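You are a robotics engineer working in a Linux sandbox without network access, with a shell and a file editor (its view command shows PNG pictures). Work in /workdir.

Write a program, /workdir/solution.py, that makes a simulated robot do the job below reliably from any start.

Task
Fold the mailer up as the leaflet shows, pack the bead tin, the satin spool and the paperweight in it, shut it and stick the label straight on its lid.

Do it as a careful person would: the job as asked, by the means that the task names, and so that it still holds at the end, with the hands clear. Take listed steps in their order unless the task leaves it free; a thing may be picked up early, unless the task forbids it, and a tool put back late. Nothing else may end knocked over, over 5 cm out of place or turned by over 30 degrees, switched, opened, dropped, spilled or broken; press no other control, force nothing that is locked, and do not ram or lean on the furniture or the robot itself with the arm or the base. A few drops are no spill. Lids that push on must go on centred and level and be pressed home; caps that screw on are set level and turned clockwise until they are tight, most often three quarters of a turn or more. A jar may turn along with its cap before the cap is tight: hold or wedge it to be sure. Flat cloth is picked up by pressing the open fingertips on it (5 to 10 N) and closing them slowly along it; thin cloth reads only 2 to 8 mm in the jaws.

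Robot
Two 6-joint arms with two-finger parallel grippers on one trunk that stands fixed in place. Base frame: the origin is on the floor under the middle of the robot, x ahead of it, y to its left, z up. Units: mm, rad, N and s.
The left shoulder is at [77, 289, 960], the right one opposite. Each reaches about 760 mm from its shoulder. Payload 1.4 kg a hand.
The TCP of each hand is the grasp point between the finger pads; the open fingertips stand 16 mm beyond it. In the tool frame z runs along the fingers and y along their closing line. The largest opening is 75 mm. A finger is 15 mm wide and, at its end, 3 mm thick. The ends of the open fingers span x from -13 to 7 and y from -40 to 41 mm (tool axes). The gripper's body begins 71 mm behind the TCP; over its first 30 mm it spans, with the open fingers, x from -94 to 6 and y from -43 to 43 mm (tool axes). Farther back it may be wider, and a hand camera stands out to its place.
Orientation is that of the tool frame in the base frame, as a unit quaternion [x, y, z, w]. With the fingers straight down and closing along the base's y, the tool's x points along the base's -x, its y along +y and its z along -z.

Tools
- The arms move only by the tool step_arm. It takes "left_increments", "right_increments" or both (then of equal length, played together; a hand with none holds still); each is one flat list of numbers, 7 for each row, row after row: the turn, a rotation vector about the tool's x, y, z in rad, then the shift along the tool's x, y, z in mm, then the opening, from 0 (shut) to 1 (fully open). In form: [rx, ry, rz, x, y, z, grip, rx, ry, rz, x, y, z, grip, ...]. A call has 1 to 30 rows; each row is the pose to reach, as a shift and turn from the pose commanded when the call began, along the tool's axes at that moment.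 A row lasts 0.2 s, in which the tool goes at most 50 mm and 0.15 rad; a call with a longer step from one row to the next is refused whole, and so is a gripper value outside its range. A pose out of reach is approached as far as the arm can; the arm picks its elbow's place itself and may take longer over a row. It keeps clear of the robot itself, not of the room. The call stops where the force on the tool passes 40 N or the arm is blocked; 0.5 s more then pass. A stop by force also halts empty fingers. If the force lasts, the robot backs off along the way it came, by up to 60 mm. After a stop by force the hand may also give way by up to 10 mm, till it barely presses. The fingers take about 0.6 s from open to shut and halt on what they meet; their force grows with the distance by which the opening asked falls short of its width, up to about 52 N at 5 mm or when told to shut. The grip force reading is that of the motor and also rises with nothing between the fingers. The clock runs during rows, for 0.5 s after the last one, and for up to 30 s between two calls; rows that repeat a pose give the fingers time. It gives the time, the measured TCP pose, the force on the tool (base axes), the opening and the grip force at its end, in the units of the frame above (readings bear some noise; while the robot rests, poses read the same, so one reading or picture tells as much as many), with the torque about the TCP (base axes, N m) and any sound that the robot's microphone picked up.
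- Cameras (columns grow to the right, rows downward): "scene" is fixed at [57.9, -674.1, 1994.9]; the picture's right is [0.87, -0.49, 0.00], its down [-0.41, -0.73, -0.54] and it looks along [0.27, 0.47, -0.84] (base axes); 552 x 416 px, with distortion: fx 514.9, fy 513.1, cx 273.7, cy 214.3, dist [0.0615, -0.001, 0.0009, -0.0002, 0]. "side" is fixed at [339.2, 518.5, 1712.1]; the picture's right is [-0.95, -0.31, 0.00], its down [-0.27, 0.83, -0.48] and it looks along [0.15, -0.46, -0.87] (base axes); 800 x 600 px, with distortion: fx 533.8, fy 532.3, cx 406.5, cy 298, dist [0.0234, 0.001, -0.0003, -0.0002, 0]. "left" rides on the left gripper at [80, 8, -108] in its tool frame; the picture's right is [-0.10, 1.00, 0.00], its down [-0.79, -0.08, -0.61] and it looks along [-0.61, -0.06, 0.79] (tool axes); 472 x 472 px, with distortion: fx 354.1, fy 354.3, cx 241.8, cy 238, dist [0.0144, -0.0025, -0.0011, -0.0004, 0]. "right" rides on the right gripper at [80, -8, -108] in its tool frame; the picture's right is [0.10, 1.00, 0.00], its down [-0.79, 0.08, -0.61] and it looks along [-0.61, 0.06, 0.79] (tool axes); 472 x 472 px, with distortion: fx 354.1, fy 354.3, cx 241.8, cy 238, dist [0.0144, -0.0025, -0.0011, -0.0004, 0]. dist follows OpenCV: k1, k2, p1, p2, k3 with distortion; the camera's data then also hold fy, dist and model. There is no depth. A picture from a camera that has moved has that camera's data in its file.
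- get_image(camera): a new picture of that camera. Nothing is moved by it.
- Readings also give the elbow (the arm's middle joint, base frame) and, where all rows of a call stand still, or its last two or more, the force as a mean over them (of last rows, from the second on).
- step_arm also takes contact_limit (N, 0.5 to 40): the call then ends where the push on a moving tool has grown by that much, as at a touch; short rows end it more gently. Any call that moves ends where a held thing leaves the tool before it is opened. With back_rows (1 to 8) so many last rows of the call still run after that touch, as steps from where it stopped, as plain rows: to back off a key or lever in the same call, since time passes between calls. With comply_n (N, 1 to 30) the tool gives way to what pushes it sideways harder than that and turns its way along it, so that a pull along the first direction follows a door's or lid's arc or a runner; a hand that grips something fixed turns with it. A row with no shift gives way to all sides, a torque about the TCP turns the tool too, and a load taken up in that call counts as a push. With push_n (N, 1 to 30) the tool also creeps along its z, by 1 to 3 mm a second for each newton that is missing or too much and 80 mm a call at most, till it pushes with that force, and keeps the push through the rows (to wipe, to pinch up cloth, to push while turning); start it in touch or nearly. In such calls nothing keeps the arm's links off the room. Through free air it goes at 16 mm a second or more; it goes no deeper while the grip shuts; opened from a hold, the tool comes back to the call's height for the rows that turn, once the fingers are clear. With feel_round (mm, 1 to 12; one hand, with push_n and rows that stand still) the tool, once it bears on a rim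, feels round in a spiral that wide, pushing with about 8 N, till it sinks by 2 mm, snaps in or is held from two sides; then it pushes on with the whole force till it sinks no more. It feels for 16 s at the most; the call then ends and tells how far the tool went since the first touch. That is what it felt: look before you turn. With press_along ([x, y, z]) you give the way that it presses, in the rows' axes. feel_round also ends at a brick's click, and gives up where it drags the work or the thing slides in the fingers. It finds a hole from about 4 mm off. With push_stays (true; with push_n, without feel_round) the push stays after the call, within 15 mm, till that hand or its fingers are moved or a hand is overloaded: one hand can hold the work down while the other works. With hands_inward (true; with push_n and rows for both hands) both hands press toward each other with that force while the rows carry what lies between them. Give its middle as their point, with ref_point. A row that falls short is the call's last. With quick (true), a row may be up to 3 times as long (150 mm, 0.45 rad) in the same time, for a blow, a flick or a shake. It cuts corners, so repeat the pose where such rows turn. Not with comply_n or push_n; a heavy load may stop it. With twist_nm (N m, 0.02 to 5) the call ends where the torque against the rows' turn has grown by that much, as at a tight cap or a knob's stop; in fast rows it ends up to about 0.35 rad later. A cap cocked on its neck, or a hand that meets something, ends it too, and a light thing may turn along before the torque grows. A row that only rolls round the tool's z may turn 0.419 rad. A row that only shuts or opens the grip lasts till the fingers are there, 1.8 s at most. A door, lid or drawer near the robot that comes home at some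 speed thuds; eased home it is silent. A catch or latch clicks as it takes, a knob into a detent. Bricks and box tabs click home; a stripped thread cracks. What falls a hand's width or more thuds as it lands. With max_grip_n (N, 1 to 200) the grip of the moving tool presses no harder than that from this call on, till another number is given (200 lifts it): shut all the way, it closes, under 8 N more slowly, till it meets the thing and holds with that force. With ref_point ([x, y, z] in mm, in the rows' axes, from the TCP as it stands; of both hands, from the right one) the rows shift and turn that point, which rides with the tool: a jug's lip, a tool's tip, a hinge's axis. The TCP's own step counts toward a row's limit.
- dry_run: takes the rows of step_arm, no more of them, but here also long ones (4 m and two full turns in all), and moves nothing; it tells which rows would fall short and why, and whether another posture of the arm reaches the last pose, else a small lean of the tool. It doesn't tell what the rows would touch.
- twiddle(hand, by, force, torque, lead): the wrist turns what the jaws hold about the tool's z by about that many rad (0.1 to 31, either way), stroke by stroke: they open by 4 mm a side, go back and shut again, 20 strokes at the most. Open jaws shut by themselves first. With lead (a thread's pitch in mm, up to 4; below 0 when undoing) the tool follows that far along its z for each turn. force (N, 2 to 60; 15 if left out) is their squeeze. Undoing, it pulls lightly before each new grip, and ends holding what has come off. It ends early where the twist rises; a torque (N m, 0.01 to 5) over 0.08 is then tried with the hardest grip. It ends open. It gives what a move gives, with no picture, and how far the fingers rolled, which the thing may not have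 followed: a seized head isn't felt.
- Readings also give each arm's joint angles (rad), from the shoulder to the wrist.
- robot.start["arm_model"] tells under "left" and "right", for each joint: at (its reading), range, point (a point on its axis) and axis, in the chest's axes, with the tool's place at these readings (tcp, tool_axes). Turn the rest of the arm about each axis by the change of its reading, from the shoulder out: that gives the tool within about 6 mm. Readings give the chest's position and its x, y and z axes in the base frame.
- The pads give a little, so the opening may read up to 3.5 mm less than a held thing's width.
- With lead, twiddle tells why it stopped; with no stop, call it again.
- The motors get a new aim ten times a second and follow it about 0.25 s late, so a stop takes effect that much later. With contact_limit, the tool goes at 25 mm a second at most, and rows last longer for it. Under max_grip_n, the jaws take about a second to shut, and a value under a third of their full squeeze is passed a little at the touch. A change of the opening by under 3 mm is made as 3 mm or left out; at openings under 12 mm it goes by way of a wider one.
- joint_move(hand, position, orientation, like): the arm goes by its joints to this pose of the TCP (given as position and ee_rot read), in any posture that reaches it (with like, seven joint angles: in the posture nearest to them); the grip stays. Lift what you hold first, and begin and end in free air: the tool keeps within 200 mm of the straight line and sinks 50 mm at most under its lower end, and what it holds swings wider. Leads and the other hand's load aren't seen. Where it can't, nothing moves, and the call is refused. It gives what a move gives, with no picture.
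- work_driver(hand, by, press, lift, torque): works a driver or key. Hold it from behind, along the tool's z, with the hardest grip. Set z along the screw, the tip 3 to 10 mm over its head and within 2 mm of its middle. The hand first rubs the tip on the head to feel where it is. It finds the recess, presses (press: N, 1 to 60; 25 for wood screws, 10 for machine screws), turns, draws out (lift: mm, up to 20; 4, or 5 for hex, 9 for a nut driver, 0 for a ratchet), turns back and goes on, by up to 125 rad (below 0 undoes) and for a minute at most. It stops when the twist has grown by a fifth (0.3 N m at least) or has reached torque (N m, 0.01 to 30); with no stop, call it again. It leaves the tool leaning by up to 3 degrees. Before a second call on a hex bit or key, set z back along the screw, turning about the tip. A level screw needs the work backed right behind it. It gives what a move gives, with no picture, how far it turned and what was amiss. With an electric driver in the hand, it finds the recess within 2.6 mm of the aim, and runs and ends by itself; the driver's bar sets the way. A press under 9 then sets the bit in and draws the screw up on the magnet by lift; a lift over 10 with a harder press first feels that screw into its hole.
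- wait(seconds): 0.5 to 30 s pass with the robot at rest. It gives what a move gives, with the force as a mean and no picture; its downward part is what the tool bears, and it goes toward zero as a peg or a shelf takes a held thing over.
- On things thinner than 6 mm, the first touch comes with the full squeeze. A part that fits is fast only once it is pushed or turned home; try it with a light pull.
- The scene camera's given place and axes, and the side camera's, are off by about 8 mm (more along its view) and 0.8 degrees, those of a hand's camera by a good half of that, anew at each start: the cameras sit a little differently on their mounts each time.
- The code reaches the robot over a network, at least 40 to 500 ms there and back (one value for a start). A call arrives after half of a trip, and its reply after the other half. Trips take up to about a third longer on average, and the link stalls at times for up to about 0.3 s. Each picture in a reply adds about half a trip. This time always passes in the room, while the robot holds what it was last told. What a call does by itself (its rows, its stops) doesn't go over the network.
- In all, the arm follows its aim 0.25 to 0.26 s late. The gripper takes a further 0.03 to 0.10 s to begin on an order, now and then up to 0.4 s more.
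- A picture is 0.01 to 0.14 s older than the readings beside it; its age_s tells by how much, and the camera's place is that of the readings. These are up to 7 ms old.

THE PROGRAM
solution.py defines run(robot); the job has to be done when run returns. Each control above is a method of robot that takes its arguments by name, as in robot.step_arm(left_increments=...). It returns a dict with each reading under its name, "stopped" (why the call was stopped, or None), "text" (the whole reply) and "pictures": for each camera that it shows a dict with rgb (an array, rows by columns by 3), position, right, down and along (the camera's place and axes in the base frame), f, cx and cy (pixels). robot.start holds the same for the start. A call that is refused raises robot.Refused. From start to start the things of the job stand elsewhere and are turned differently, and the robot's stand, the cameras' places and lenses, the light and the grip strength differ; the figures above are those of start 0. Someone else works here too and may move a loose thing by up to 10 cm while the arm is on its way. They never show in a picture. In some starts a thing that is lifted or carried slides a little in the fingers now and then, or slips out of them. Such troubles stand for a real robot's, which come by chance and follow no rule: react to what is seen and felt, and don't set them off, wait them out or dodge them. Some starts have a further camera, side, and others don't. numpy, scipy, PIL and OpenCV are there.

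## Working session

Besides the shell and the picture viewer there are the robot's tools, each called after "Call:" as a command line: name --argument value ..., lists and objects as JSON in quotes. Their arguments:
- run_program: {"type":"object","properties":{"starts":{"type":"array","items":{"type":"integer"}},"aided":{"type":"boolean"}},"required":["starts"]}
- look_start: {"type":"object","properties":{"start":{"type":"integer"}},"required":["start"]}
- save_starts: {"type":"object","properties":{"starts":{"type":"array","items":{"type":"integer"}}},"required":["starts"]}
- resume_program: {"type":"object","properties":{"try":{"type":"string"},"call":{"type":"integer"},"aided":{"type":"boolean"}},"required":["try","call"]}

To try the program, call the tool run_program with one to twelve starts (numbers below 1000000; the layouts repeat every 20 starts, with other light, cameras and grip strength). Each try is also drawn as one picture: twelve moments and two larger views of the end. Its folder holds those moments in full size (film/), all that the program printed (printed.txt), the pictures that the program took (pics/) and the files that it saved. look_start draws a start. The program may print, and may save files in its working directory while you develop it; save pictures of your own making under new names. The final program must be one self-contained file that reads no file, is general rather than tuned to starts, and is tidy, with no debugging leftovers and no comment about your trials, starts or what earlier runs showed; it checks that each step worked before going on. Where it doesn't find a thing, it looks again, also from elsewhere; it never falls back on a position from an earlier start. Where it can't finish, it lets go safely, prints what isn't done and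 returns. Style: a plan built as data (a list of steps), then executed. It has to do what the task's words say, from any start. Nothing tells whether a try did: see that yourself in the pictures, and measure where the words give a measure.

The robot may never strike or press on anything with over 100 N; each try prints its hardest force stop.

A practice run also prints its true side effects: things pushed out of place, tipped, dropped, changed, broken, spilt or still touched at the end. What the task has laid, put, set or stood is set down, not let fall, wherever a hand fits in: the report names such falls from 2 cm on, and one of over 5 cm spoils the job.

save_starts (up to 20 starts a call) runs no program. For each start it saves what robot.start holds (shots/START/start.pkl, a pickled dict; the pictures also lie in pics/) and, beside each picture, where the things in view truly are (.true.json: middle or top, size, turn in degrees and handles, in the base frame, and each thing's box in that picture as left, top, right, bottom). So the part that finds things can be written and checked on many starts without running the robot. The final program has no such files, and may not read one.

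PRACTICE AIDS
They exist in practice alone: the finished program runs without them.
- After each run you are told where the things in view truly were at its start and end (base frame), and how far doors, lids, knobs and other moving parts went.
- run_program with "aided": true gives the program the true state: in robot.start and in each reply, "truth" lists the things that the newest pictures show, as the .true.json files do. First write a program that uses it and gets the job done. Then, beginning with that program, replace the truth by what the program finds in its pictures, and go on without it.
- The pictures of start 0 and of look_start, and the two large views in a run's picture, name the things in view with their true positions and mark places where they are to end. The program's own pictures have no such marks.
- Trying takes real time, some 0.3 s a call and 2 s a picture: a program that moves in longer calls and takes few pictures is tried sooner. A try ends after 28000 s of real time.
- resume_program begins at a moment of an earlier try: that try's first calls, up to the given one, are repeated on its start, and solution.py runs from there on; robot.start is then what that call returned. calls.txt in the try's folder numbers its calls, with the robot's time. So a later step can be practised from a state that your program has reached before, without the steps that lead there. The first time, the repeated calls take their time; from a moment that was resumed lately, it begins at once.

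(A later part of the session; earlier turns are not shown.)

Call:
run_program --starts '[35,29,45,32,33,39,42,36,40,47,30,37]' --aided true

```text
start 35: the program ran to its end; ended at 2191 s after 777 calls; force stops 0; side effects: none; picture: runs/091_start35/film.png
truly, at the start (base frame, mm): mailer middle [443.0, -50.0, 741.0], turned -108.0 degrees; bead tin middle [427.0, -348.0, 758.0], turned -90.0 degrees; mailer inside top [446.0, -51.0, 743.0], turned -108.0 degrees; satin spool middle [339.0, -340.0, 758.0], turned -90.0 degrees; paperweight middle [515.0, -343.0, 758.0], turned -84.0 degrees; label middle [435.0, 321.0, 815.0], turned -85.0 degrees; mailer right inner wall middle [384.0, -229.0, 741.0], turned to 0.0 degrees (shut 90.0, open 0.0); mailer right wall top middle [394.0, -197.0, 741.0], turned to 0.0 degrees (shut 90.0, open 0.0); order picking board middle [427.0, -343.0, 744.0], turned -90.0 degrees; label feeder middle [473.0, 325.0, 777.0], turned -85.0 degrees; mailer right front ear middle [329.0, -127.0, 741.0], turned to -0.0 degrees (shut 90.0, open 0.0); mailer right outer wall middle [405.0, -164.0, 741.0], turned to -0.0 degrees (shut 90.0, open 0.0); mailer right back ear middle [489.0, -179.0, 741.0], turned to 0.0 degrees (shut 90.0, open 0.0); mailer front wall middle [362.0, -23.0, 741.0], turned to 0.0 degrees (shut 90.0, open 0.0); mailer right lid wing middle [573.0, -198.0, 741.0], turned to 0.0 degrees (shut 90.0, open 0.0); mailer back wall middle [524.0, -76.0, 741.0], turned to -0.0 degrees (shut 90.0, open 0.0)
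truly, at the end (base frame, mm): mailer middle [397.0, 0.0, 741.0], turned -70.0 degrees; bead tin middle [427.0, -348.0, 758.0], turned -90.0 degrees; mailer inside top [400.0, 2.0, 743.0], turned -70.0 degrees; satin spool middle [339.0, -340.0, 758.0], turned -90.0 degrees; paperweight middle [515.0, -343.0, 758.0], turned -84.0 degrees; label middle [435.0, 321.0, 815.0], turned -85.0 degrees; mailer left lid wing middle [422.0, 116.0, 857.0], turned to 9.5 degrees (shut 90.0, open 0.0); mailer tuck flap middle [469.0, 27.0, 936.0], turned to 0.2 degrees (shut 90.0, open 0.0); mailer left inner wall middle [331.0, 178.0, 742.0], turned to 0.4 degrees (shut 90.0, open 0.0); mailer left front ear middle [337.0, 69.0, 773.0], turned to 89.4 degrees (shut 90.0, open 0.0); mailer left wall top middle [343.0, 146.0, 742.0], turned to -0.4 degrees (shut 90.0, open 0.0); mailer right inner wall middle [431.0, -93.0, 809.0], turned to 71.8 degrees (shut 90.0, open 0.0); mailer left back ear middle [399.0, 93.0, 774.0], turned to 86.3 degrees (shut 90.0, open 0.0); mailer lid middle [460.0, 24.0, 856.0], turned to 0.5 degrees (shut 90.0, open 0.0); mailer right wall top middle [441.0, -119.0, 795.0], turned to 34.3 degrees (shut 90.0, open 0.0); mailer right lid wing middle [487.0, -71.0, 857.0], turned to 21.0 degrees (shut 90.0, open 0.0)
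truly, parts that move: mailer right inner wall turns from 90 (shut) to 0 (open) degrees: 0 at the start, 0 to 125.5 on the way, 71.8 at the end; mailer right wall top turns from 90 (shut) to 0 (open) degrees: 0 at the start, -0.7 to 67.8 on the way, 34.3 at the end; mailer right front ear turns from 90 (shut) to 0 (open) degrees: -0 at the start, -27.4 to 159.2 on the way, 89.4 at the end; mailer right outer wall turns from 90 (shut) to 0 (open) degrees: -0 at the start, -3.7 to 90.8 on the way, 51.7 at the end; mailer right back ear turns from 90 (shut) to 0 (open) degrees: 0 at the start, -34.7 to 152.1 on the way, 88.5 at the end; mailer front wall turns from 90 (shut) to 0 (open) degrees: 0 at the start, 0 to 147.9 on the way, 85.6 at the end; mailer right lid wing turns from 90 (shut) to 0 (open) degrees: 0 at the start, -5.8 to 91.1 on the way, 21 at the end; mailer back wall turns from 90 (shut) to 0 (open) degrees: -0 at the start, -0 to 149.8 on the way, 82.8 at the end
STOP could not roll the right side

start 29: the program ran to its end; ended at 2027 s after 752 calls; force stops 1, the hardest at 40 N; side effects: none; picture: runs/091_start29/film.png
truly, at the start (base frame, mm): mailer middle [413.0, 211.0, 741.0], turned -97.0 degrees; bead tin middle [463.0, -108.0, 758.0], turned -90.0 degrees; mailer inside top [417.0, 210.0, 743.0], turned -97.0 degrees; satin spool middle [375.0, -98.0, 758.0], turned -90.0 degrees; paperweight middle [551.0, -104.0, 758.0], turned -84.0 degrees; label middle [430.0, 530.0, 815.0], turned -120.0 degrees; mailer front wall middle [328.0, 222.0, 741.0], turned to 0.0 degrees (shut 90.0, open 0.0); mailer left front ear middle [343.0, 329.0, 741.0], turned to -0.0 degrees (shut 90.0, open 0.0); mailer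 left outer wall middle [428.0, 330.0, 741.0], turned to -0.0 degrees (shut 90.0, open 0.0); mailer right front ear middle [315.0, 114.0, 741.0], turned to -0.0 degrees (shut 90.0, open 0.0); mailer left wall top middle [433.0, 364.0, 741.0], turned to 0.0 degrees (shut 90.0, open 0.0); mailer left inner wall middle [437.0, 398.0, 741.0], turned to 0.0 degrees (shut 90.0, open 0.0); mailer right outer wall middle [397.0, 92.0, 741.0], turned to -0.0 degrees (shut 90.0, open 0.0); mailer back wall middle [498.0, 200.0, 741.0], turned to -0.0 degrees (shut 90.0, open 0.0); mailer left back ear middle [510.0, 308.0, 741.0], turned to 0.0 degrees (shut 90.0, open 0.0); mailer right wall top middle [393.0, 57.0, 741.0], turned to 0.0 degrees (shut 90.0, open 0.0)
truly, at the end (base frame, mm): mailer middle [396.0, 91.0, 741.0], turned -111.0 degrees; bead tin middle [463.0, -108.0, 758.0], turned -90.0 degrees; mailer inside top [400.0, 90.0, 743.0], turned -111.0 degrees; satin spool middle [375.0, -98.0, 758.0], turned -90.0 degrees; paperweight middle [551.0, -104.0, 758.0], turned -84.0 degrees; label middle [430.0, 530.0, 815.0], turned -120.0 degrees; mailer right lid wing middle [416.0, -23.0, 857.0], turned to -0.4 degrees (shut 90.0, open 0.0); mailer tuck flap middle [455.0, 69.0, 937.0], turned to 0.0 degrees (shut 90.0, open 0.0); mailer left lid wing middle [457.0, 151.0, 858.0], turned to 89.7 degrees (shut 90.0, open 0.0); mailer right wall top middle [366.0, 11.0, 805.0], turned to 87.9 degrees (shut 90.0, open 0.0); mailer left wall top middle [435.0, 194.0, 804.0], turned to 26.9 degrees (shut 90.0, open 0.0); mailer left inner wall middle [424.0, 164.0, 808.0], turned to 81.6 degrees (shut 90.0, open 0.0); mailer left front ear middle [397.0, 182.0, 772.0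], turned to 89.4 degrees (shut 90.0, open 0.0); mailer front wall middle [345.0, 110.0, 773.0], turned to 89.1 degrees (shut 90.0, open 0.0); mailer right outer wall middle [365.0, 8.0, 773.0], turned to 89.5 degrees (shut 90.0, open 0.0); mailer lid middle [451.0, 70.0, 857.0], turned to -1.0 degrees (shut 90.0, open 0.0)
truly, parts that move: mailer front wall turns from 90 (shut) to 0 (open) degrees: 0 at the start, 0 to 146.8 on the way, 89.1 at the end; mailer left front ear turns from 90 (shut) to 0 (open) degrees: -0 at the start, -27 to 153.8 on the way, 89.4 at the end; mailer left outer wall turns from 90 (shut) to 0 (open) degrees: -0 at the start, -5.1 to 91 on the way, 69.9 at the end; mailer right front ear turns from 90 (shut) to 0 (open) degrees: -0 at the start, -24 to 149.3 on the way, 89.5 at the end; mailer left wall top turns from 90 (shut) to 0 (open) degrees: 0 at the start, -16.4 to 99.2 on the way, 26.9 at the end; mailer left inner wall turns from 90 (shut) to 0 (open) degrees: 0 at the start, 0 to 127.1 on the way, 81.6 at the end; mailer right outer wall turns from 90 (shut) to 0 (open) degrees: -0 at the start, -3.9 to 90.4 on the way, 89.5 at the end; mailer back wall turns from 90 (shut) to 0 (open) degrees: -0 at the start, -0 to 149 on the way, 88 at the end
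roll the left side: the arm stopped short: stopped in row 5 (left hand): the force on the tool passed its limit at 40 N (the readings are from after the stop); the commanded pose is now the measured one
STOP could not roll the left side

start 45: the program ran to its end; ended at 2022 s after 718 calls; force stops 0; side effects: none; picture: runs/091_start45/film.png
truly, at the start (base frame, mm): mailer middle [456.0, 39.0, 741.0], turned -70.0 degrees; bead tin middle [451.0, -263.0, 758.0], turned -81.0 degrees; mailer inside top [460.0, 40.0, 743.0], turned -70.0 degrees; satin spool middle [362.0, -267.0, 758.0], turned -81.0 degrees; paperweight middle [537.0, -245.0, 758.0], turned -75.0 degrees; label middle [385.0, 387.0, 815.0], turned -107.0 degrees; mailer left front ear middle [340.0, 112.0, 741.0], turned to -0.0 degrees (shut 90.0, open 0.0); mailer left outer wall middle [415.0, 152.0, 741.0], turned to -0.0 degrees (shut 90.0, open 0.0); mailer left wall top middle [403.0, 184.0, 741.0], turned to 0.0 degrees (shut 90.0, open 0.0); mailer front wall middle [376.0, 10.0, 741.0], turned to 0.0 degrees (shut 90.0, open 0.0); mailer left inner wall middle [391.0, 217.0, 741.0], turned to 0.0 degrees (shut 90.0, open 0.0); order picking board middle [450.0, -258.0, 744.0], turned -81.0 degrees; mailer right front ear middle [414.0, -92.0, 741.0], turned to -0.0 degrees (shut 90.0, open 0.0); mailer left back ear middle [498.0, 170.0, 741.0], turned to 0.0 degrees (shut 90.0, open 0.0); mailer right inner wall middle [520.0, -139.0, 741.0], turned to 0.0 degrees (shut 90.0, open 0.0); mailer right wall top middle [509.0, -107.0, 741.0], turned to 0.0 degrees (shut 90.0, open 0.0)
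truly, at the end (base frame, mm): mailer middle [399.0, -20.0, 741.0], turned -69.0 degrees; bead tin middle [451.0, -263.0, 758.0], turned -81.0 degrees; mailer inside top [403.0, -19.0, 743.0], turned -69.0 degrees; satin spool middle [362.0, -267.0, 758.0], turned -81.0 degrees; paperweight middle [537.0, -245.0, 758.0], turned -75.0 degrees; label middle [384.0, 387.0, 815.0], turned -107.0 degrees; mailer left lid wing middle [414.0, 78.0, 859.0], turned to 67.1 degrees (shut 90.0, open 0.0); mailer tuck flap middle [474.0, 8.0, 935.0], turned to 0.3 degrees (shut 90.0, open 0.0); mailer right inner wall middle [434.0, -113.0, 809.0], turned to 71.9 degrees (shut 90.0, open 0.0); mailer right wall top middle [444.0, -139.0, 795.0], turned to 35.0 degrees (shut 90.0, open 0.0); mailer left inner wall middle [332.0, 157.0, 742.0], turned to -0.3 degrees (shut 90.0, open 0.0); mailer right lid wing middle [490.0, -91.0, 857.0], turned to 23.4 degrees (shut 90.0, open 0.0); mailer right front ear middle [399.0, -111.0, 773.0], turned to 88.5 degrees (shut 90.0, open 0.0); mailer left front ear middle [339.0, 47.0, 773.0], turned to 92.4 degrees (shut 90.0, open 0.0); mailer left wall top middle [344.0, 125.0, 742.0], turned to 0.5 degrees (shut 90.0, open 0.0); mailer left back ear middle [401.0, 72.0, 775.0], turned to 87.7 degrees (shut 90.0, open 0.0)
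truly, parts that move: mailer left front ear turns from 90 (shut) to 0 (open) degrees: -0 at the start, -46.1 to 159.6 on the way, 92.4 at the end; mailer left outer wall turns from 90 (shut) to 0 (open) degrees: -0 at the start, -5.9 to 4 on the way, 0.5 at the end; mailer left wall top turns from 90 (shut) to 0 (open) degrees: 0 at the start, -0.6 to 0.7 on the way, 0.5 at the end; mailer front wall turns from 90 (shut) to 0 (open) degrees: 0 at the start, -0.1 to 152.7 on the way, 87.1 at the end; mailer left inner wall turns from 90 (shut) to 0 (open) degrees: 0 at the start, -0.5 to 0.7 on the way, -0.3 at the end; mailer right front ear turns from 90 (shut) to 0 (open) degrees: -0 at the start, -45.3 to 152.1 on the way, 88.5 at the end; mailer left back ear turns from 90 (shut) to 0 (open) degrees: 0 at the start, -39.3 to 147.5 on the way, 87.7 at the end; mailer right inner wall turns from 90 (shut) to 0 (open) degrees: 0 at the start, 0 to 125.3 on the way, 71.9 at the end
STOP could not roll the right side

start 32: the program ran to its end; ended at 2477 s after 973 calls; force stops 0; side effects: none; picture: runs/091_start32/film.png
truly, at the start (base frame, mm): mailer middle [449.0, 78.0, 741.0], turned -121.0 degrees; bead tin middle [457.0, -239.0, 758.0], turned 65.0 degrees; mailer inside top [452.0, 76.0, 743.0], turned -121.0 degrees; satin spool middle [533.0, -285.0, 758.0], turned 65.0 degrees; paperweight middle [375.0, -207.0, 758.0], turned 71.0 degrees; label middle [375.0, 423.0, 815.0], turned -80.0 degrees; mailer right inner wall middle [353.0, -85.0, 741.0], turned to 0.0 degrees (shut 90.0, open 0.0); mailer front wall middle [376.0, 121.0, 741.0], turned to 0.0 degrees (shut 90.0, open 0.0); mailer right wall top middle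 [370.0, -56.0, 741.0], turned to 0.0 degrees (shut 90.0, open 0.0); mailer right front ear middle [321.0, 27.0, 741.0], turned to -0.0 degrees (shut 90.0, open 0.0); mailer right outer wall middle [388.0, -26.0, 741.0], turned to -0.0 degrees (shut 90.0, open 0.0); mailer left front ear middle [432.0, 214.0, 741.0], turned to -0.0 degrees (shut 90.0, open 0.0); mailer right back ear middle [466.0, -59.0, 741.0], turned to 0.0 degrees (shut 90.0, open 0.0); order picking board middle [455.0, -244.0, 744.0], turned 65.0 degrees; mailer left outer wall middle [510.0, 181.0, 741.0], turned to -0.0 degrees (shut 90.0, open 0.0); mailer back wall middle [523.0, 34.0, 741.0], turned to -0.0 degrees (shut 90.0, open 0.0)
truly, at the end (base frame, mm): label middle [395.0, 105.0, 804.0], turned -114.0 degrees; mailer right wall top middle [357.0, 30.0, 805.0], turned to 89.6 degrees (shut 90.0, open 0.0); mailer left wall top middle [426.0, 186.0, 805.0], turned to 89.5 degrees (shut 90.0, open 0.0); mailer left front ear middle [398.0, 198.0, 772.0], turned to 89.5 degrees (shut 90.0, open 0.0); mailer right outer wall middle [356.0, 27.0, 773.0], turned to 89.6 degrees (shut 90.0, open 0.0); mailer right lid wing middle [363.0, 39.0, 779.0], turned to 97.4 degrees (shut 90.0, open 0.0); mailer front wall middle [342.0, 129.0, 773.0], turned to 89.2 degrees (shut 90.0, open 0.0); mailer right inner wall middle [359.0, 33.0, 774.0], turned to 89.7 degrees (shut 90.0, open 0.0); mailer tuck flap middle [345.0, 128.0, 772.0], turned to 88.2 degrees (shut 90.0, open 0.0); label feeder middle [412.0, 430.0, 777.0], turned -80.0 degrees; mailer lid middle [392.0, 107.0, 802.0], turned to 91.4 degrees (shut 90.0, open 0.0); mailer left lid wing middle [423.0, 176.0, 779.0], turned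 to 94.5 degrees (shut 90.0, open 0.0); mailer left outer wall middle [427.0, 189.0, 773.0], turned to 89.6 degrees (shut 90.0, open 0.0); mailer left inner wall middle [424.0, 182.0, 774.0], turned to 89.8 degrees (shut 90.0, open 0.0); mailer back wall middle [440.0, 86.0, 773.0], turned to 91.2 degrees (shut 90.0, open 0.0); order picking board middle [455.0, -244.0, 744.0], turned 65.0 degrees
truly, parts that move: mailer right inner wall turns from 90 (shut) to 0 (open) degrees: 0 at the start, -0.3 to 110.4 on the way, 89.7 at the end; mailer front wall turns from 90 (shut) to 0 (open) degrees: 0 at the start, 0 to 147.5 on the way, 89.2 at the end; mailer right wall top turns from 90 (shut) to 0 (open) degrees: 0 at the start, -0.6 to 99.3 on the way, 89.6 at the end; mailer right front ear turns from 90 (shut) to 0 (open) degrees: -0 at the start, -26.4 to 154.2 on the way, 89.5 at the end; mailer right outer wall turns from 90 (shut) to 0 (open) degrees: -0 at the start, -3.5 to 90.4 on the way, 89.6 at the end; mailer left front ear turns from 90 (shut) to 0 (open) degrees: -0 at the start, -27.2 to 156.8 on the way, 89.5 at the end; mailer right back ear turns from 90 (shut) to 0 (open) degrees: 0 at the start, -51.9 to 149.7 on the way, 89.5 at the end; mailer left outer wall turns from 90 (shut) to 0 (open) degrees: -0 at the start, -0.1 to 90.4 on the way, 89.6 at the end
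square the front wall: the arm stopped short: out of reach
drawing back: the arm stopped short: out of reach
drawing back: the arm stopped short: out of reach
drawing back: the arm stopped short: out of reach
square the front wall: the arm stopped short: out of reach
drawing back: the arm stopped short: out of reach
drawing back: the arm stopped short: out of reach
drawing back: the arm stopped short: out of reach
pack the paperweight: stopped in row 6 (right hand): the held thing left the tool; the commanded pose is now the measured one
END 31 tries 2476.4

start 33: the program ran to its end; ended at 2211 s after 811 calls; force stops 0; side effects: none; picture: runs/091_start33/film.png
truly, at the start (base frame, mm): mailer middle [462.0, 134.0, 741.0], turned -88.0 degrees; bead tin middle [476.0, -182.0, 758.0], turned -72.0 degrees; mailer inside top [466.0, 134.0, 743.0], turned -88.0 degrees; satin spool middle [390.0, -201.0, 758.0], turned -72.0 degrees; paperweight middle [558.0, -150.0, 758.0], turned -66.0 degrees; label middle [464.0, 478.0, 815.0], turned -119.0 degrees; mailer right front ear middle [381.0, 23.0, 741.0], turned to -0.0 degrees (shut 90.0, open 0.0); mailer front wall middle [377.0, 131.0, 741.0], turned to 0.0 degrees (shut 90.0, open 0.0); mailer right inner wall middle [467.0, -55.0, 741.0], turned to 0.0 degrees (shut 90.0, open 0.0); mailer right wall top middle [467.0, -21.0, 741.0], turned to 0.0 degrees (shut 90.0, open 0.0); mailer right outer wall middle [466.0, 14.0, 741.0], turned to -0.0 degrees (shut 90.0, open 0.0); mailer left front ear middle [375.0, 240.0, 741.0], turned to -0.0 degrees (shut 90.0, open 0.0); order picking board middle [475.0, -177.0, 744.0], turned -72.0 degrees; mailer left outer wall middle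 [459.0, 254.0, 741.0], turned to -0.0 degrees (shut 90.0, open 0.0); mailer left wall top middle [458.0, 288.0, 741.0], turned to 0.0 degrees (shut 90.0, open 0.0); mailer left inner wall middle [457.0, 323.0, 741.0], turned to 0.0 degrees (shut 90.0, open 0.0)
truly, at the end (base frame, mm): mailer middle [365.0, 183.0, 741.0], turned -84.0 degrees; bead tin middle [476.0, -182.0, 758.0], turned -72.0 degrees; mailer inside top [369.0, 184.0, 743.0], turned -84.0 degrees; satin spool middle [390.0, -201.0, 758.0], turned -72.0 degrees; paperweight middle [558.0, -150.0, 758.0], turned -66.0 degrees; label middle [464.0, 478.0, 815.0], turned -119.0 degrees; mailer left lid wing middle [428.0, 291.0, 855.0], turned to -0.0 degrees (shut 90.0, open 0.0); mailer tuck flap middle [454.0, 193.0, 934.0], turned to 0.2 degrees (shut 90.0, open 0.0); mailer left front ear middle [323.0, 265.0, 773.0], turned to 88.7 degrees (shut 90.0, open 0.0); mailer lid middle [439.0, 191.0, 855.0], turned to -1.0 degrees (shut 90.0, open 0.0); mailer left back ear middle [391.0, 273.0, 775.0], turned to 86.0 degrees (shut 90.0, open 0.0); mailer front wall middle [309.0, 177.0, 773.0], turned to 85.4 degrees (shut 90.0, open 0.0); mailer left wall top middle [348.0, 337.0, 742.0], turned to 0.6 degrees (shut 90.0, open 0.0); mailer left inner wall middle [345.0, 371.0, 742.0], turned to 0.4 degrees (shut 90.0, open 0.0); mailer left outer wall middle [352.0, 303.0, 742.0], turned to 0.1 degrees (shut 90.0, open 0.0); mailer right inner wall middle [375.0, 85.0, 809.0], turned to 73.4 degrees (shut 90.0, open 0.0)
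truly, parts that move: mailer right front ear turns from 90 (shut) to 0 (open) degrees: -0 at the start, -31.3 to 155.5 on the way, 90 at the end; mailer front wall turns from 90 (shut) to 0 (open) degrees: 0 at the start, 0 to 149.3 on the way, 85.4 at the end; mailer right inner wall turns from 90 (shut) to 0 (open) degrees: 0 at the start, -0.5 to 124.6 on the way, 73.4 at the end; mailer right wall top turns from 90 (shut) to 0 (open) degrees: 0 at the start, -0.5 to 65.8 on the way, 34.5 at the end; mailer right outer wall turns from 90 (shut) to 0 (open) degrees: -0 at the start, -3.4 to 90.8 on the way, 51.8 at the end; mailer left front ear turns from 90 (shut) to 0 (open) degrees: -0 at the start, -33.2 to 152.9 on the way, 88.7 at the end; mailer left outer wall turns from 90 (shut) to 0 (open) degrees: -0 at the start, -1.3 to 1.9 on the way, 0.1 at the end; mailer left wall top turns from 90 (shut) to 0 (open) degrees: 0 at the start, -0.7 to 0.9 on the way, 0.6 at the end
STOP could not roll the right side

start 39: the program ran to its end; ended at 2019 s after 771 calls; force stops 0; side effects: none; picture: runs/091_start39/film.png
truly, at the start (base frame, mm): mailer middle [303.0, 193.0, 741.0], turned -57.0 degrees; bead tin middle [375.0, -124.0, 758.0], turned -83.0 degrees; mailer inside top [307.0, 195.0, 743.0], turned -57.0 degrees; satin spool middle [287.0, -126.0, 758.0], turned -83.0 degrees; paperweight middle [462.0, -109.0, 758.0], turned -77.0 degrees; label middle [299.0, 531.0, 815.0], turned -95.0 degrees; mailer back wall middle [375.0, 240.0, 741.0], turned to -0.0 degrees (shut 90.0, open 0.0); mailer right front ear middle [293.0, 56.0, 741.0], turned to -0.0 degrees (shut 90.0, open 0.0); mailer left back ear middle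 [314.0, 330.0, 741.0], turned to 0.0 degrees (shut 90.0, open 0.0); mailer lid middle [445.0, 286.0, 741.0], turned to -0.0 degrees (shut 90.0, open 0.0); mailer left lid wing middle [390.0, 369.0, 741.0], turned to 0.0 degrees (shut 90.0, open 0.0); mailer left outer wall middle [238.0, 293.0, 741.0], turned to -0.0 degrees (shut 90.0, open 0.0); mailer right wall top middle [388.0, 63.0, 741.0], turned to 0.0 degrees (shut 90.0, open 0.0); mailer right outer wall middle [369.0, 92.0, 741.0], turned to -0.0 degrees (shut 90.0, open 0.0); mailer right inner wall middle [407.0, 34.0, 741.0], turned to 0.0 degrees (shut 90.0, open 0.0); order picking board middle [375.0, -119.0, 744.0], turned -83.0 degrees
truly, at the end (base frame, mm): mailer middle [390.0, 199.0, 741.0], turned -83.0 degrees; bead tin middle [375.0, -124.0, 758.0], turned -83.0 degrees; mailer inside top [394.0, 200.0, 743.0], turned -83.0 degrees; satin spool middle [287.0, -126.0, 758.0], turned -83.0 degrees; paperweight middle [462.0, -109.0, 758.0], turned -77.0 degrees; label middle [299.0, 531.0, 815.0], turned -95.0 degrees; mailer left lid wing middle [438.0, 306.0, 857.0], turned to 7.5 degrees (shut 90.0, open 0.0); mailer tuck flap middle [458.0, 207.0, 937.0], turned to 0.0 degrees (shut 90.0, open 0.0); mailer left front ear middle [348.0, 280.0, 773.0], turned to 90.2 degrees (shut 90.0, open 0.0); label feeder middle [337.0, 528.0, 777.0], turned -95.0 degrees; mailer left inner wall middle [368.0, 387.0, 742.0], turned to -0.2 degrees (shut 90.0, open 0.0); mailer lid middle [452.0, 207.0, 857.0], turned to 0.5 degrees (shut 90.0, open 0.0); mailer left wall top middle [372.0, 353.0, 742.0], turned to 0.1 degrees (shut 90.0, open 0.0); mailer left back ear middle [412.0, 288.0, 773.0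], turned to 88.4 degrees (shut 90.0, open 0.0); mailer right inner wall middle [401.0, 101.0, 810.0], turned to 69.6 degrees (shut 90.0, open 0.0); mailer left outer wall middle [376.0, 319.0, 742.0], turned to 0.1 degrees (shut 90.0, open 0.0)
truly, parts that move: mailer back wall turns from 90 (shut) to 0 (open) degrees: -0 at the start, -0 to 154.9 on the way, 85.5 at the end; mailer right front ear turns from 90 (shut) to 0 (open) degrees: -0 at the start, -18.7 to 156.5 on the way, 88.7 at the end; mailer left back ear turns from 90 (shut) to 0 (open) degrees: 0 at the start, -29.8 to 153.3 on the way, 88.4 at the end; mailer lid turns from 90 (shut) to 0 (open) degrees: -0 at the start, -1.9 to 13.9 on the way, 0.5 at the end; mailer left lid wing turns from 90 (shut) to 0 (open) degrees: 0 at the start, -1.9 to 7.5 on the way, 7.5 at the end; mailer left outer wall turns from 90 (shut) to 0 (open) degrees: -0 at the start, -8.7 to 0.9 on the way, 0.1 at the end; mailer right wall top turns from 90 (shut) to 0 (open) degrees: 0 at the start, -0.3 to 98.7 on the way, 34.8 at the end; mailer right outer wall turns from 90 (shut) to 0 (open) degrees: -0 at the start, -0.8 to 91.1 on the way, 52.1 at the end
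STOP could not roll the right side

start 42: the program ran to its end; ended at 2588 s after 1028 calls; force stops 0; side effects: none; picture: runs/091_start42/film.png
truly, at the start (base frame, mm): mailer middle [299.0, 158.0, 741.0], turned -79.0 degrees; bead tin middle [390.0, -183.0, 758.0], turned 67.0 degrees; mailer inside top [303.0, 159.0, 743.0], turned -79.0 degrees; satin spool middle [468.0, -225.0, 758.0], turned 67.0 degrees; paperweight middle [307.0, -154.0, 758.0], turned 73.0 degrees; label middle [341.0, 496.0, 815.0], turned -86.0 degrees; mailer left back ear middle [361.0, 280.0, 741.0], turned to 0.0 degrees (shut 90.0, open 0.0); mailer left lid wing middle [447.0, 288.0, 741.0], turned to 0.0 degrees (shut 90.0, open 0.0); mailer right inner wall middle [334.0, -28.0, 741.0], turned to 0.0 degrees (shut 90.0, open 0.0); mailer left outer wall middle [277.0, 276.0, 741.0], turned to -0.0 degrees (shut 90.0, open 0.0); mailer left wall top middle [270.0, 310.0, 741.0], turned to 0.0 degrees (shut 90.0, open 0.0); order picking board middle [388.0, -188.0, 744.0], turned 67.0 degrees; mailer left inner wall middle [264.0, 344.0, 741.0], turned to 0.0 degrees (shut 90.0, open 0.0); mailer right wall top middle [327.0, 6.0, 741.0], turned to 0.0 degrees (shut 90.0, open 0.0); mailer back wall middle [383.0, 174.0, 741.0], turned to -0.0 degrees (shut 90.0, open 0.0); mailer lid middle [465.0, 189.0, 741.0], turned to -0.0 degrees (shut 90.0, open 0.0)
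truly, at the end (base frame, mm): label middle [378.0, 97.0, 804.0], turned -115.0 degrees; mailer right wall top middle [342.0, 22.0, 805.0], turned to 89.0 degrees (shut 90.0, open 0.0); mailer left wall top middle [413.0, 176.0, 805.0], turned to 90.0 degrees (shut 90.0, open 0.0); mailer right lid wing middle [347.0, 31.0, 779.0], turned to 95.7 degrees (shut 90.0, open 0.0); mailer right outer wall middle [340.0, 19.0, 773.0], turned to 89.6 degrees (shut 90.0, open 0.0); mailer right inner wall middle [343.0, 25.0, 774.0], turned to 90.4 degrees (shut 90.0, open 0.0); mailer left front ear middle [385.0, 189.0, 772.0], turned to 89.5 degrees (shut 90.0, open 0.0); mailer front wall middle [328.0, 122.0, 773.0], turned to 89.3 degrees (shut 90.0, open 0.0); mailer tuck flap middle [331.0, 121.0, 772.0], turned to 88.2 degrees (shut 90.0, open 0.0); mailer lid middle [378.0, 99.0, 802.0], turned to 91.4 degrees (shut 90.0, open 0.0); mailer left lid wing middle [410.0, 166.0, 779.0], turned to 95.7 degrees (shut 90.0, open 0.0); mailer left outer wall middle [415.0, 180.0, 773.0], turned to 89.6 degrees (shut 90.0, open 0.0); mailer left inner wall middle [412.0, 173.0, 774.0], turned to 89.4 degrees (shut 90.0, open 0.0); label feeder middle [379.0, 498.0, 777.0], turned -86.0 degrees; order picking board middle [388.0, -188.0, 744.0], turned 67.0 degrees; mailer back wall middle [426.0, 77.0, 773.0], turned to 91.1 degrees (shut 90.0, open 0.0)
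truly, parts that move: mailer left back ear turns from 90 (shut) to 0 (open) degrees: 0 at the start, -12.2 to 152.6 on the way, 89.5 at the end; mailer left lid wing turns from 90 (shut) to 0 (open) degrees: 0 at the start, -0.7 to 172 on the way, 95.7 at the end; mailer right inner wall turns from 90 (shut) to 0 (open) degrees: 0 at the start, -0.6 to 111.2 on the way, 90.4 at the end; mailer left outer wall turns from 90 (shut) to 0 (open) degrees: -0 at the start, -7.3 to 90.4 on the way, 89.6 at the end; mailer left wall top turns from 90 (shut) to 0 (open) degrees: 0 at the start, -0.7 to 99.5 on the way, 90 at the end; mailer left inner wall turns from 90 (shut) to 0 (open) degrees: 0 at the start, 0 to 108.3 on the way, 89.4 at the end; mailer right wall top turns from 90 (shut) to 0 (open) degrees: 0 at the start, -0.5 to 99.3 on the way, 89 at the end; mailer back wall turns from 90 (shut) to 0 (open) degrees: -0 at the start, -0 to 148.8 on the way, 91.1 at the end
fold in the left front ear: the arm stopped short: out of reach
fold in the left front ear: the arm stopped short: out of reach
roll the right side: the card does not give way
END 35 tries 2587.0

start 36: the program ran to its end; ended at 2133 s after 697 calls; force stops 0; side effects: none; picture: runs/091_start36/film.png
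truly, at the start (base frame, mm): mailer middle [310.0, 34.0, 741.0], turned -64.0 degrees; bead tin middle [328.0, -307.0, 758.0], turned -86.0 degrees; mailer inside top [313.0, 36.0, 743.0], turned -64.0 degrees; satin spool middle [240.0, -304.0, 758.0], turned -86.0 degrees; paperweight middle [416.0, -296.0, 758.0], turned -80.0 degrees; label middle [353.0, 316.0, 815.0], turned -67.0 degrees; mailer front wall middle [233.0, -3.0, 741.0], turned to 0.0 degrees (shut 90.0, open 0.0); mailer left front ear middle [187.0, 96.0, 741.0], turned to -0.0 degrees (shut 90.0, open 0.0); mailer left outer wall middle [258.0, 142.0, 741.0], turned to -0.0 degrees (shut 90.0, open 0.0); mailer back wall middle [387.0, 71.0, 741.0], turned to -0.0 degrees (shut 90.0, open 0.0); order picking board middle [328.0, -302.0, 744.0], turned -86.0 degrees; mailer right front ear middle [281.0, -100.0, 741.0], turned to -0.0 degrees (shut 90.0, open 0.0); mailer right outer wall middle [361.0, -74.0, 741.0], turned to -0.0 degrees (shut 90.0, open 0.0); mailer left wall top middle [243.0, 174.0, 741.0], turned to 0.0 degrees (shut 90.0, open 0.0); mailer left back ear middle [339.0, 168.0, 741.0], turned to 0.0 degrees (shut 90.0, open 0.0); mailer right back ear middle [433.0, -28.0, 741.0], turned to 0.0 degrees (shut 90.0, open 0.0)
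truly, at the end (base frame, mm): mailer middle [403.0, 6.0, 741.0], turned -85.0 degrees; bead tin middle [328.0, -307.0, 758.0], turned -86.0 degrees; mailer inside top [407.0, 7.0, 743.0], turned -85.0 degrees; satin spool middle [240.0, -304.0, 758.0], turned -86.0 degrees; paperweight middle [416.0, -296.0, 758.0], turned -80.0 degrees; label middle [353.0, 316.0, 815.0], turned -67.0 degrees; mailer left lid wing middle [453.0, 111.0, 857.0], turned to -0.5 degrees (shut 90.0, open 0.0); mailer right inner wall middle [413.0, -96.0, 814.0], turned to 75.1 degrees (shut 90.0, open 0.0); mailer tuck flap middle [465.0, 12.0, 937.0], turned to 0.5 degrees (shut 90.0, open 0.0); mailer right lid wing middle [471.0, -88.0, 857.0], turned to -0.9 degrees (shut 90.0, open 0.0); mailer right wall top middle [415.0, -121.0, 795.0], turned to 20.5 degrees (shut 90.0, open 0.0); mailer left front ear middle [363.0, 87.0, 773.0], turned to 91.3 degrees (shut 90.0, open 0.0); mailer right front ear middle [379.0, -82.0, 773.0], turned to 89.2 degrees (shut 90.0, open 0.0); label feeder middle [388.0, 331.0, 777.0], turned -67.0 degrees; order picking board middle [328.0, -302.0, 744.0], turned -86.0 degrees; mailer left inner wall middle [386.0, 194.0, 742.0], turned to 0.3 degrees (shut 90.0, open 0.0)
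truly, parts that move: mailer front wall turns from 90 (shut) to 0 (open) degrees: 0 at the start, 0 to 150.7 on the way, 85.7 at the end; mailer left front ear turns from 90 (shut) to 0 (open) degrees: -0 at the start, -37.3 to 156.7 on the way, 91.3 at the end; mailer left outer wall turns from 90 (shut) to 0 (open) degrees: -0 at the start, -8.7 to 0.8 on the way, 0.2 at the end; mailer back wall turns from 90 (shut) to 0 (open) degrees: -0 at the start, -0 to 161 on the way, 87.6 at the end; mailer right front ear turns from 90 (shut) to 0 (open) degrees: -0 at the start, -37.6 to 159.1 on the way, 89.2 at the end; mailer right outer wall turns from 90 (shut) to 0 (open) degrees: -0 at the start, -0.3 to 91.4 on the way, 52.4 at the end; mailer left wall top turns from 90 (shut) to 0 (open) degrees: 0 at the start, -0.6 to 3.5 on the way, -0.3 at the end; mailer left back ear turns from 90 (shut) to 0 (open) degrees: 0 at the start, -41.6 to 149.4 on the way, 86.5 at the end
STOP could not roll the right side

start 40: the program ran to its end; ended at 2063 s after 776 calls; force stops 0; side effects: none; picture: runs/091_start40/film.png
truly, at the start (base frame, mm): mailer middle [403.0, 73.0, 741.0], turned -71.0 degrees; bead tin middle [478.0, -280.0, 758.0], turned -98.0 degrees; mailer inside top [407.0, 75.0, 743.0], turned -71.0 degrees; satin spool middle [392.0, -260.0, 758.0], turned -98.0 degrees; paperweight middle [565.0, -287.0, 758.0], turned -92.0 degrees; label middle [434.0, 377.0, 815.0], turned -93.0 degrees; order picking board middle [478.0, -275.0, 744.0], turned -98.0 degrees; mailer right inner wall middle [463.0, -106.0, 741.0], turned to 0.0 degrees (shut 90.0, open 0.0); mailer right front ear middle [358.0, -56.0, 741.0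], turned to -0.0 degrees (shut 90.0, open 0.0); mailer right wall top middle [452.0, -73.0, 741.0], turned to 0.0 degrees (shut 90.0, open 0.0); label feeder middle [472.0, 375.0, 777.0], turned -93.0 degrees; mailer right outer wall middle [441.0, -40.0, 741.0], turned to -0.0 degrees (shut 90.0, open 0.0); mailer left inner wall middle [343.0, 253.0, 741.0], turned to 0.0 degrees (shut 90.0, open 0.0); mailer left wall top middle [354.0, 220.0, 741.0], turned to 0.0 degrees (shut 90.0, open 0.0); mailer right back ear middle [518.0, -3.0, 741.0], turned to 0.0 degrees (shut 90.0, open 0.0); mailer front wall middle [322.0, 46.0, 741.0], turned to 0.0 degrees (shut 90.0, open 0.0)
truly, at the end (base frame, mm): mailer middle [404.0, -46.0, 741.0], turned -119.0 degrees; bead tin middle [478.0, -280.0, 758.0], turned -98.0 degrees; mailer inside top [408.0, -48.0, 743.0], turned -119.0 degrees; satin spool middle [392.0, -260.0, 758.0], turned -98.0 degrees; paperweight middle [565.0, -287.0, 758.0], turned -92.0 degrees; label middle [434.0, 377.0, 815.0], turned -93.0 degrees; mailer right lid wing middle [406.0, -162.0, 857.0], turned to -0.3 degrees (shut 90.0, open 0.0); mailer tuck flap middle [458.0, -77.0, 937.0], turned to 0.0 degrees (shut 90.0, open 0.0); mailer right wall top middle [363.0, -121.0, 805.0], turned to 88.9 degrees (shut 90.0, open 0.0); mailer left lid wing middle [476.0, 8.0, 858.0], turned to 75.8 degrees (shut 90.0, open 0.0); mailer right outer wall middle [361.0, -124.0, 773.0], turned to 89.5 degrees (shut 90.0, open 0.0); mailer right inner wall middle [364.0, -117.0, 774.0], turned to 90.5 degrees (shut 90.0, open 0.0); mailer left inner wall middle [445.0, 26.0, 808.0], turned to 72.9 degrees (shut 90.0, open 0.0); mailer lid middle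 [455.0, -75.0, 857.0], turned to -0.6 degrees (shut 90.0, open 0.0); mailer left wall top middle [460.0, 54.0, 802.0], turned to 37.7 degrees (shut 90.0, open 0.0); mailer left front ear middle [419.0, 43.0, 772.0], turned to 89.3 degrees (shut 90.0, open 0.0)
truly, parts that move: mailer right inner wall turns from 90 (shut) to 0 (open) degrees: 0 at the start, -0.2 to 107.7 on the way, 90.5 at the end; mailer right front ear turns from 90 (shut) to 0 (open) degrees: -0 at the start, -27.4 to 152.2 on the way, 89.5 at the end; mailer right wall top turns from 90 (shut) to 0 (open) degrees: 0 at the start, -0.5 to 99.3 on the way, 88.9 at the end; mailer right outer wall turns from 90 (shut) to 0 (open) degrees: -0 at the start, -3.5 to 90.4 on the way, 89.5 at the end; mailer left inner wall turns from 90 (shut) to 0 (open) degrees: 0 at the start, -0.4 to 123.9 on the way, 72.9 at the end; mailer left wall top turns from 90 (shut) to 0 (open) degrees: 0 at the start, -1.6 to 112 on the way, 37.7 at the end; mailer right back ear turns from 90 (shut) to 0 (open) degrees: 0 at the start, -37.4 to 145.7 on the way, 89.5 at the end; mailer front wall turns from 90 (shut) to 0 (open) degrees: 0 at the start, 0 to 147.9 on the way, 89.4 at the end
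fold in the left back ear: the hands have no room for it
fold in the left back ear: the hands have no room for it
roll the left side: the card does not give way
roll the left side: the card does not give way
roll the left side: the card does not give way
STOP could not roll the left side

start 47: the program ran to its end; ended at 2041 s after 808 calls; force stops 0; side effects: none; picture: runs/091_start47/film.png
truly, at the start (base frame, mm): mailer middle [324.0, 187.0, 741.0], turned -78.0 degrees; bead tin middle [297.0, -205.0, 758.0], turned -94.0 degrees; mailer inside top [328.0, 188.0, 743.0], turned -78.0 degrees; satin spool middle [209.0, -190.0, 758.0], turned -94.0 degrees; paperweight middle [385.0, -205.0, 758.0], turned -88.0 degrees; label middle [332.0, 489.0, 815.0], turned -88.0 degrees; mailer left outer wall middle [299.0, 305.0, 741.0], turned to -0.0 degrees (shut 90.0, open 0.0); mailer front wall middle [241.0, 170.0, 741.0], turned to 0.0 degrees (shut 90.0, open 0.0); mailer back wall middle [408.0, 205.0, 741.0], turned to -0.0 degrees (shut 90.0, open 0.0); mailer left front ear middle [219.0, 276.0, 741.0], turned to -0.0 degrees (shut 90.0, open 0.0); mailer left back ear middle [384.0, 311.0, 741.0], turned to 0.0 degrees (shut 90.0, open 0.0); mailer left wall top middle [292.0, 339.0, 741.0], turned to 0.0 degrees (shut 90.0, open 0.0); mailer left inner wall middle [285.0, 372.0, 741.0], turned to 0.0 degrees (shut 90.0, open 0.0); mailer right outer wall middle [349.0, 70.0, 741.0], turned to -0.0 degrees (shut 90.0, open 0.0); mailer left lid wing middle [469.0, 321.0, 741.0], turned to 0.0 degrees (shut 90.0, open 0.0); mailer lid middle [490.0, 223.0, 741.0], turned to -0.0 degrees (shut 90.0, open 0.0)
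truly, at the end (base frame, mm): mailer middle [390.0, 5.0, 741.0], turned -115.0 degrees; bead tin middle [297.0, -205.0, 758.0], turned -94.0 degrees; mailer inside top [393.0, 3.0, 743.0], turned -115.0 degrees; satin spool middle [209.0, -190.0, 758.0], turned -94.0 degrees; paperweight middle [385.0, -205.0, 758.0], turned -88.0 degrees; label middle [332.0, 489.0, 815.0], turned -88.0 degrees; mailer right lid wing middle [400.0, -110.0, 857.0], turned to -0.4 degrees (shut 90.0, open 0.0); mailer tuck flap middle [444.0, -20.0, 937.0], turned to 0.2 degrees (shut 90.0, open 0.0); mailer right wall top middle [354.0, -73.0, 805.0], turned to 87.8 degrees (shut 90.0, open 0.0); order picking board middle [297.0, -200.0, 744.0], turned -94.0 degrees; mailer left lid wing middle [455.0, 64.0, 858.0], turned to 80.6 degrees (shut 90.0, open 0.0); mailer right outer wall middle [353.0, -76.0, 773.0], turned to 89.6 degrees (shut 90.0, open 0.0); mailer lid middle [442.0, -19.0, 857.0], turned to 0.3 degrees (shut 90.0, open 0.0); mailer right inner wall middle [356.0, -69.0, 774.0], turned to 91.6 degrees (shut 90.0, open 0.0); mailer left inner wall middle [422.0, 76.0, 808.0], turned to 79.4 degrees (shut 90.0, open 0.0); mailer left wall top middle [436.0, 105.0, 804.0], turned to 29.7 degrees (shut 90.0, open 0.0)
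truly, parts that move: mailer left outer wall turns from 90 (shut) to 0 (open) degrees: -0 at the start, -2 to 91.4 on the way, 69.6 at the end; mailer front wall turns from 90 (shut) to 0 (open) degrees: 0 at the start, 0 to 148.9 on the way, 89.7 at the end; mailer back wall turns from 90 (shut) to 0 (open) degrees: -0 at the start, -0 to 148.4 on the way, 88.2 at the end; mailer left front ear turns from 90 (shut) to 0 (open) degrees: -0 at the start, -31.4 to 154.9 on the way, 89.3 at the end; mailer left back ear turns from 90 (shut) to 0 (open) degrees: 0 at the start, -13.8 to 151.6 on the way, 89.3 at the end; mailer left wall top turns from 90 (shut) to 0 (open) degrees: 0 at the start, -5.4 to 99.5 on the way, 29.7 at the end; mailer left inner wall turns from 90 (shut) to 0 (open) degrees: 0 at the start, -0.2 to 121.7 on the way, 79.4 at the end; mailer right outer wall turns from 90 (shut) to 0 (open) degrees: -0 at the start, -3.5 to 90.5 on the way, 89.6 at the end
STOP could not roll the left side

start 30: the program ran to its end; ended at 2309 s after 912 calls; force stops 0; side effects: none; picture: runs/091_start30/film.png
truly, at the start (base frame, mm): mailer middle [388.0, 91.0, 741.0], turned -54.0 degrees; bead tin middle [371.0, -299.0, 758.0], turned -82.0 degrees; mailer inside top [391.0, 93.0, 743.0], turned -54.0 degrees; satin spool middle [283.0, -302.0, 758.0], turned -82.0 degrees; paperweight middle [458.0, -281.0, 758.0], turned -76.0 degrees; label middle [335.0, 354.0, 815.0], turned -77.0 degrees; mailer front wall middle [319.0, 41.0, 741.0], turned to 0.0 degrees (shut 90.0, open 0.0); mailer left front ear middle [256.0, 130.0, 741.0], turned to -0.0 degrees (shut 90.0, open 0.0); mailer left outer wall middle [318.0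, 188.0, 741.0], turned to -0.0 degrees (shut 90.0, open 0.0); mailer left wall top middle [298.0, 217.0, 741.0], turned to 0.0 degrees (shut 90.0, open 0.0); mailer right front ear middle [383.0, -47.0, 741.0], turned to -0.0 degrees (shut 90.0, open 0.0); mailer back wall middle [458.0, 140.0, 741.0], turned to -0.0 degrees (shut 90.0, open 0.0); mailer right outer wall middle [458.0, -7.0, 741.0], turned to -0.0 degrees (shut 90.0, open 0.0); mailer left back ear middle [393.0, 228.0, 741.0], turned to 0.0 degrees (shut 90.0, open 0.0); mailer left inner wall middle [278.0, 245.0, 741.0], turned to 0.0 degrees (shut 90.0, open 0.0); mailer right wall top middle [478.0, -35.0, 741.0], turned to 0.0 degrees (shut 90.0, open 0.0)
truly, at the end (base frame, mm): mailer middle [392.0, 101.0, 741.0], turned -115.0 degrees; bead tin middle [404.0, 129.0, 770.0], turned -68.0 degrees; paperweight middle [405.0, 134.0, 752.0], turned -25.0 degrees; label middle [335.0, 354.0, 815.0], turned -78.0 degrees; label feeder middle [372.0, 362.0, 777.0], turned -78.0 degrees; mailer right wall top middle [356.0, 24.0, 805.0], turned to 88.8 degrees (shut 90.0, open 0.0); mailer tuck flap middle [348.0, 122.0, 806.0], turned to 102.4 degrees (shut 90.0, open 0.0); mailer left wall top middle [429.0, 178.0, 805.0], turned to 89.6 degrees (shut 90.0, open 0.0); mailer right lid wing middle [357.0, 35.0, 797.0], turned to 95.2 degrees (shut 90.0, open 0.0); mailer left lid wing middle [421.0, 170.0, 797.0], turned to 95.2 degrees (shut 90.0, open 0.0); mailer lid middle [395.0, 100.0, 819.0], turned to 73.0 degrees (shut 90.0, open 0.0); mailer right outer wall middle [354.0, 21.0, 773.0], turned to 89.6 degrees (shut 90.0, open 0.0); mailer right inner wall middle [357.0, 27.0, 774.0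], turned to 90.6 degrees (shut 90.0, open 0.0); mailer front wall middle [343.0, 124.0, 773.0], turned to 89.9 degrees (shut 90.0, open 0.0); mailer left outer wall middle [430.0, 181.0, 773.0], turned to 89.6 degrees (shut 90.0, open 0.0); mailer left inner wall middle [427.0, 174.0, 774.0], turned to 89.7 degrees (shut 90.0, open 0.0)
truly, parts that move: mailer front wall turns from 90 (shut) to 0 (open) degrees: 0 at the start, 0 to 148.4 on the way, 89.9 at the end; mailer left front ear turns from 90 (shut) to 0 (open) degrees: -0 at the start, -27.8 to 153.7 on the way, 89.5 at the end; mailer left outer wall turns from 90 (shut) to 0 (open) degrees: -0 at the start, -0.4 to 90.4 on the way, 89.6 at the end; mailer left wall top turns from 90 (shut) to 0 (open) degrees: 0 at the start, -0.9 to 99.5 on the way, 89.6 at the end; mailer right front ear turns from 90 (shut) to 0 (open) degrees: -0 at the start, -27.8 to 158.1 on the way, 89.5 at the end; mailer back wall turns from 90 (shut) to 0 (open) degrees: -0 at the start, -0 to 147.9 on the way, 90.9 at the end; mailer right outer wall turns from 90 (shut) to 0 (open) degrees: -0 at the start, -2.5 to 90.4 on the way, 89.6 at the end; mailer left back ear turns from 90 (shut) to 0 (open) degrees: 0 at the start, -13.4 to 152.8 on the way, 89.5 at the end
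fold the left wing: the hands cannot slide the mailer
fold the left wing: the hands cannot slide the mailer
fold the left wing: the hands cannot slide the mailer
fold the left wing: the hands cannot slide the mailer
STOP could not fold the left wing

start 37: the program ran to its end; ended at 2074 s after 689 calls; force stops 0; side effects: none; picture: runs/091_start37/film.png
truly, at the start (base frame, mm): mailer middle [321.0, 126.0, 741.0], turned -75.0 degrees; bead tin middle [302.0, -227.0, 758.0], turned -106.0 degrees; mailer inside top [325.0, 127.0, 743.0], turned -75.0 degrees; satin spool middle [220.0, -194.0, 758.0], turned -106.0 degrees; paperweight middle [388.0, -246.0, 758.0], turned -100.0 degrees; label middle [349.0, 403.0, 815.0], turned -56.0 degrees; mailer right inner wall middle [369.0, -57.0, 741.0], turned to 0.0 degrees (shut 90.0, open 0.0); mailer left back ear middle [375.0, 252.0, 741.0], turned to 0.0 degrees (shut 90.0, open 0.0); mailer left outer wall middle [291.0, 242.0, 741.0], turned to -0.0 degrees (shut 90.0, open 0.0); mailer back wall middle [404.0, 147.0, 741.0], turned to -0.0 degrees (shut 90.0, open 0.0); mailer right wall top middle [360.0, -24.0, 741.0], turned to 0.0 degrees (shut 90.0, open 0.0); mailer left wall top middle [282.0, 275.0, 741.0], turned to 0.0 degrees (shut 90.0, open 0.0); order picking board middle [304.0, -222.0, 744.0], turned -106.0 degrees; mailer right front ear middle [267.0, -1.0, 741.0], turned to -0.0 degrees (shut 90.0, open 0.0); mailer right outer wall middle [352.0, 9.0, 741.0], turned to -0.0 degrees (shut 90.0, open 0.0); mailer left lid wing middle [460.0, 265.0, 741.0], turned to 0.0 degrees (shut 90.0, open 0.0)
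truly, at the end (base frame, mm): mailer middle [359.0, 74.0, 741.0], turned -117.0 degrees; bead tin middle [302.0, -227.0, 758.0], turned -106.0 degrees; mailer inside top [363.0, 73.0, 743.0], turned -117.0 degrees; satin spool middle [220.0, -194.0, 758.0], turned -106.0 degrees; paperweight middle [388.0, -246.0, 758.0], turned -100.0 degrees; label middle [349.0, 403.0, 815.0], turned -56.0 degrees; mailer right lid wing middle [362.0, -40.0, 857.0], turned to -0.0 degrees (shut 90.0, open 0.0); mailer tuck flap middle [408.0, 49.0, 937.0], turned to 0.5 degrees (shut 90.0, open 0.0); mailer right wall top middle [320.0, -1.0, 805.0], turned to 89.1 degrees (shut 90.0, open 0.0); mailer lid middle [408.0, 49.0, 857.0], turned to 0.2 degrees (shut 90.0, open 0.0); mailer left wall top middle [398.0, 150.0, 804.0], turned to 90.5 degrees (shut 90.0, open 0.0); mailer right outer wall middle [318.0, -4.0, 773.0], turned to 89.6 degrees (shut 90.0, open 0.0); mailer left lid wing middle [454.0, 138.0, 857.0], turned to -0.6 degrees (shut 90.0, open 0.0); mailer right inner wall middle [322.0, 2.0, 774.0], turned to 90.2 degrees (shut 90.0, open 0.0); mailer right back ear middle [347.0, -15.0, 772.0], turned to 89.5 degrees (shut 90.0, open 0.0); mailer right front ear middle [293.0, 13.0, 772.0], turned to 89.5 degrees (shut 90.0, open 0.0)
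truly, parts that move: mailer right inner wall turns from 90 (shut) to 0 (open) degrees: 0 at the start, -0.2 to 111.2 on the way, 90.2 at the end; mailer left back ear turns from 90 (shut) to 0 (open) degrees: 0 at the start, -29 to 150.6 on the way, 89.5 at the end; mailer left outer wall turns from 90 (shut) to 0 (open) degrees: -0 at the start, -5.8 to 90.4 on the way, 89.6 at the end; mailer back wall turns from 90 (shut) to 0 (open) degrees: -0 at the start, -0 to 155.2 on the way, 89.5 at the end; mailer right wall top turns from 90 (shut) to 0 (open) degrees: 0 at the start, -0.2 to 98.6 on the way, 89.1 at the end; mailer left wall top turns from 90 (shut) to 0 (open) degrees: 0 at the start, -0.7 to 99.4 on the way, 90.5 at the end; mailer right front ear turns from 90 (shut) to 0 (open) degrees: -0 at the start, -27.8 to 151.9 on the way, 89.5 at the end; mailer right outer wall turns from 90 (shut) to 0 (open) degrees: -0 at the start, -0.1 to 90.4 on the way, 89.6 at the end
pack the paperweight: the right hand cannot reach [384. 651. 803.]
pack the paperweight: the right hand cannot reach [384. 651. 803.]
pack the paperweight: the right hand cannot reach [392. 643. 803.]
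pack the paperweight: the right hand cannot reach [392. 643. 803.]
pack the paperweight: the right hand cannot reach [384. 651. 803.]
STOP could not pack the paperweight
```

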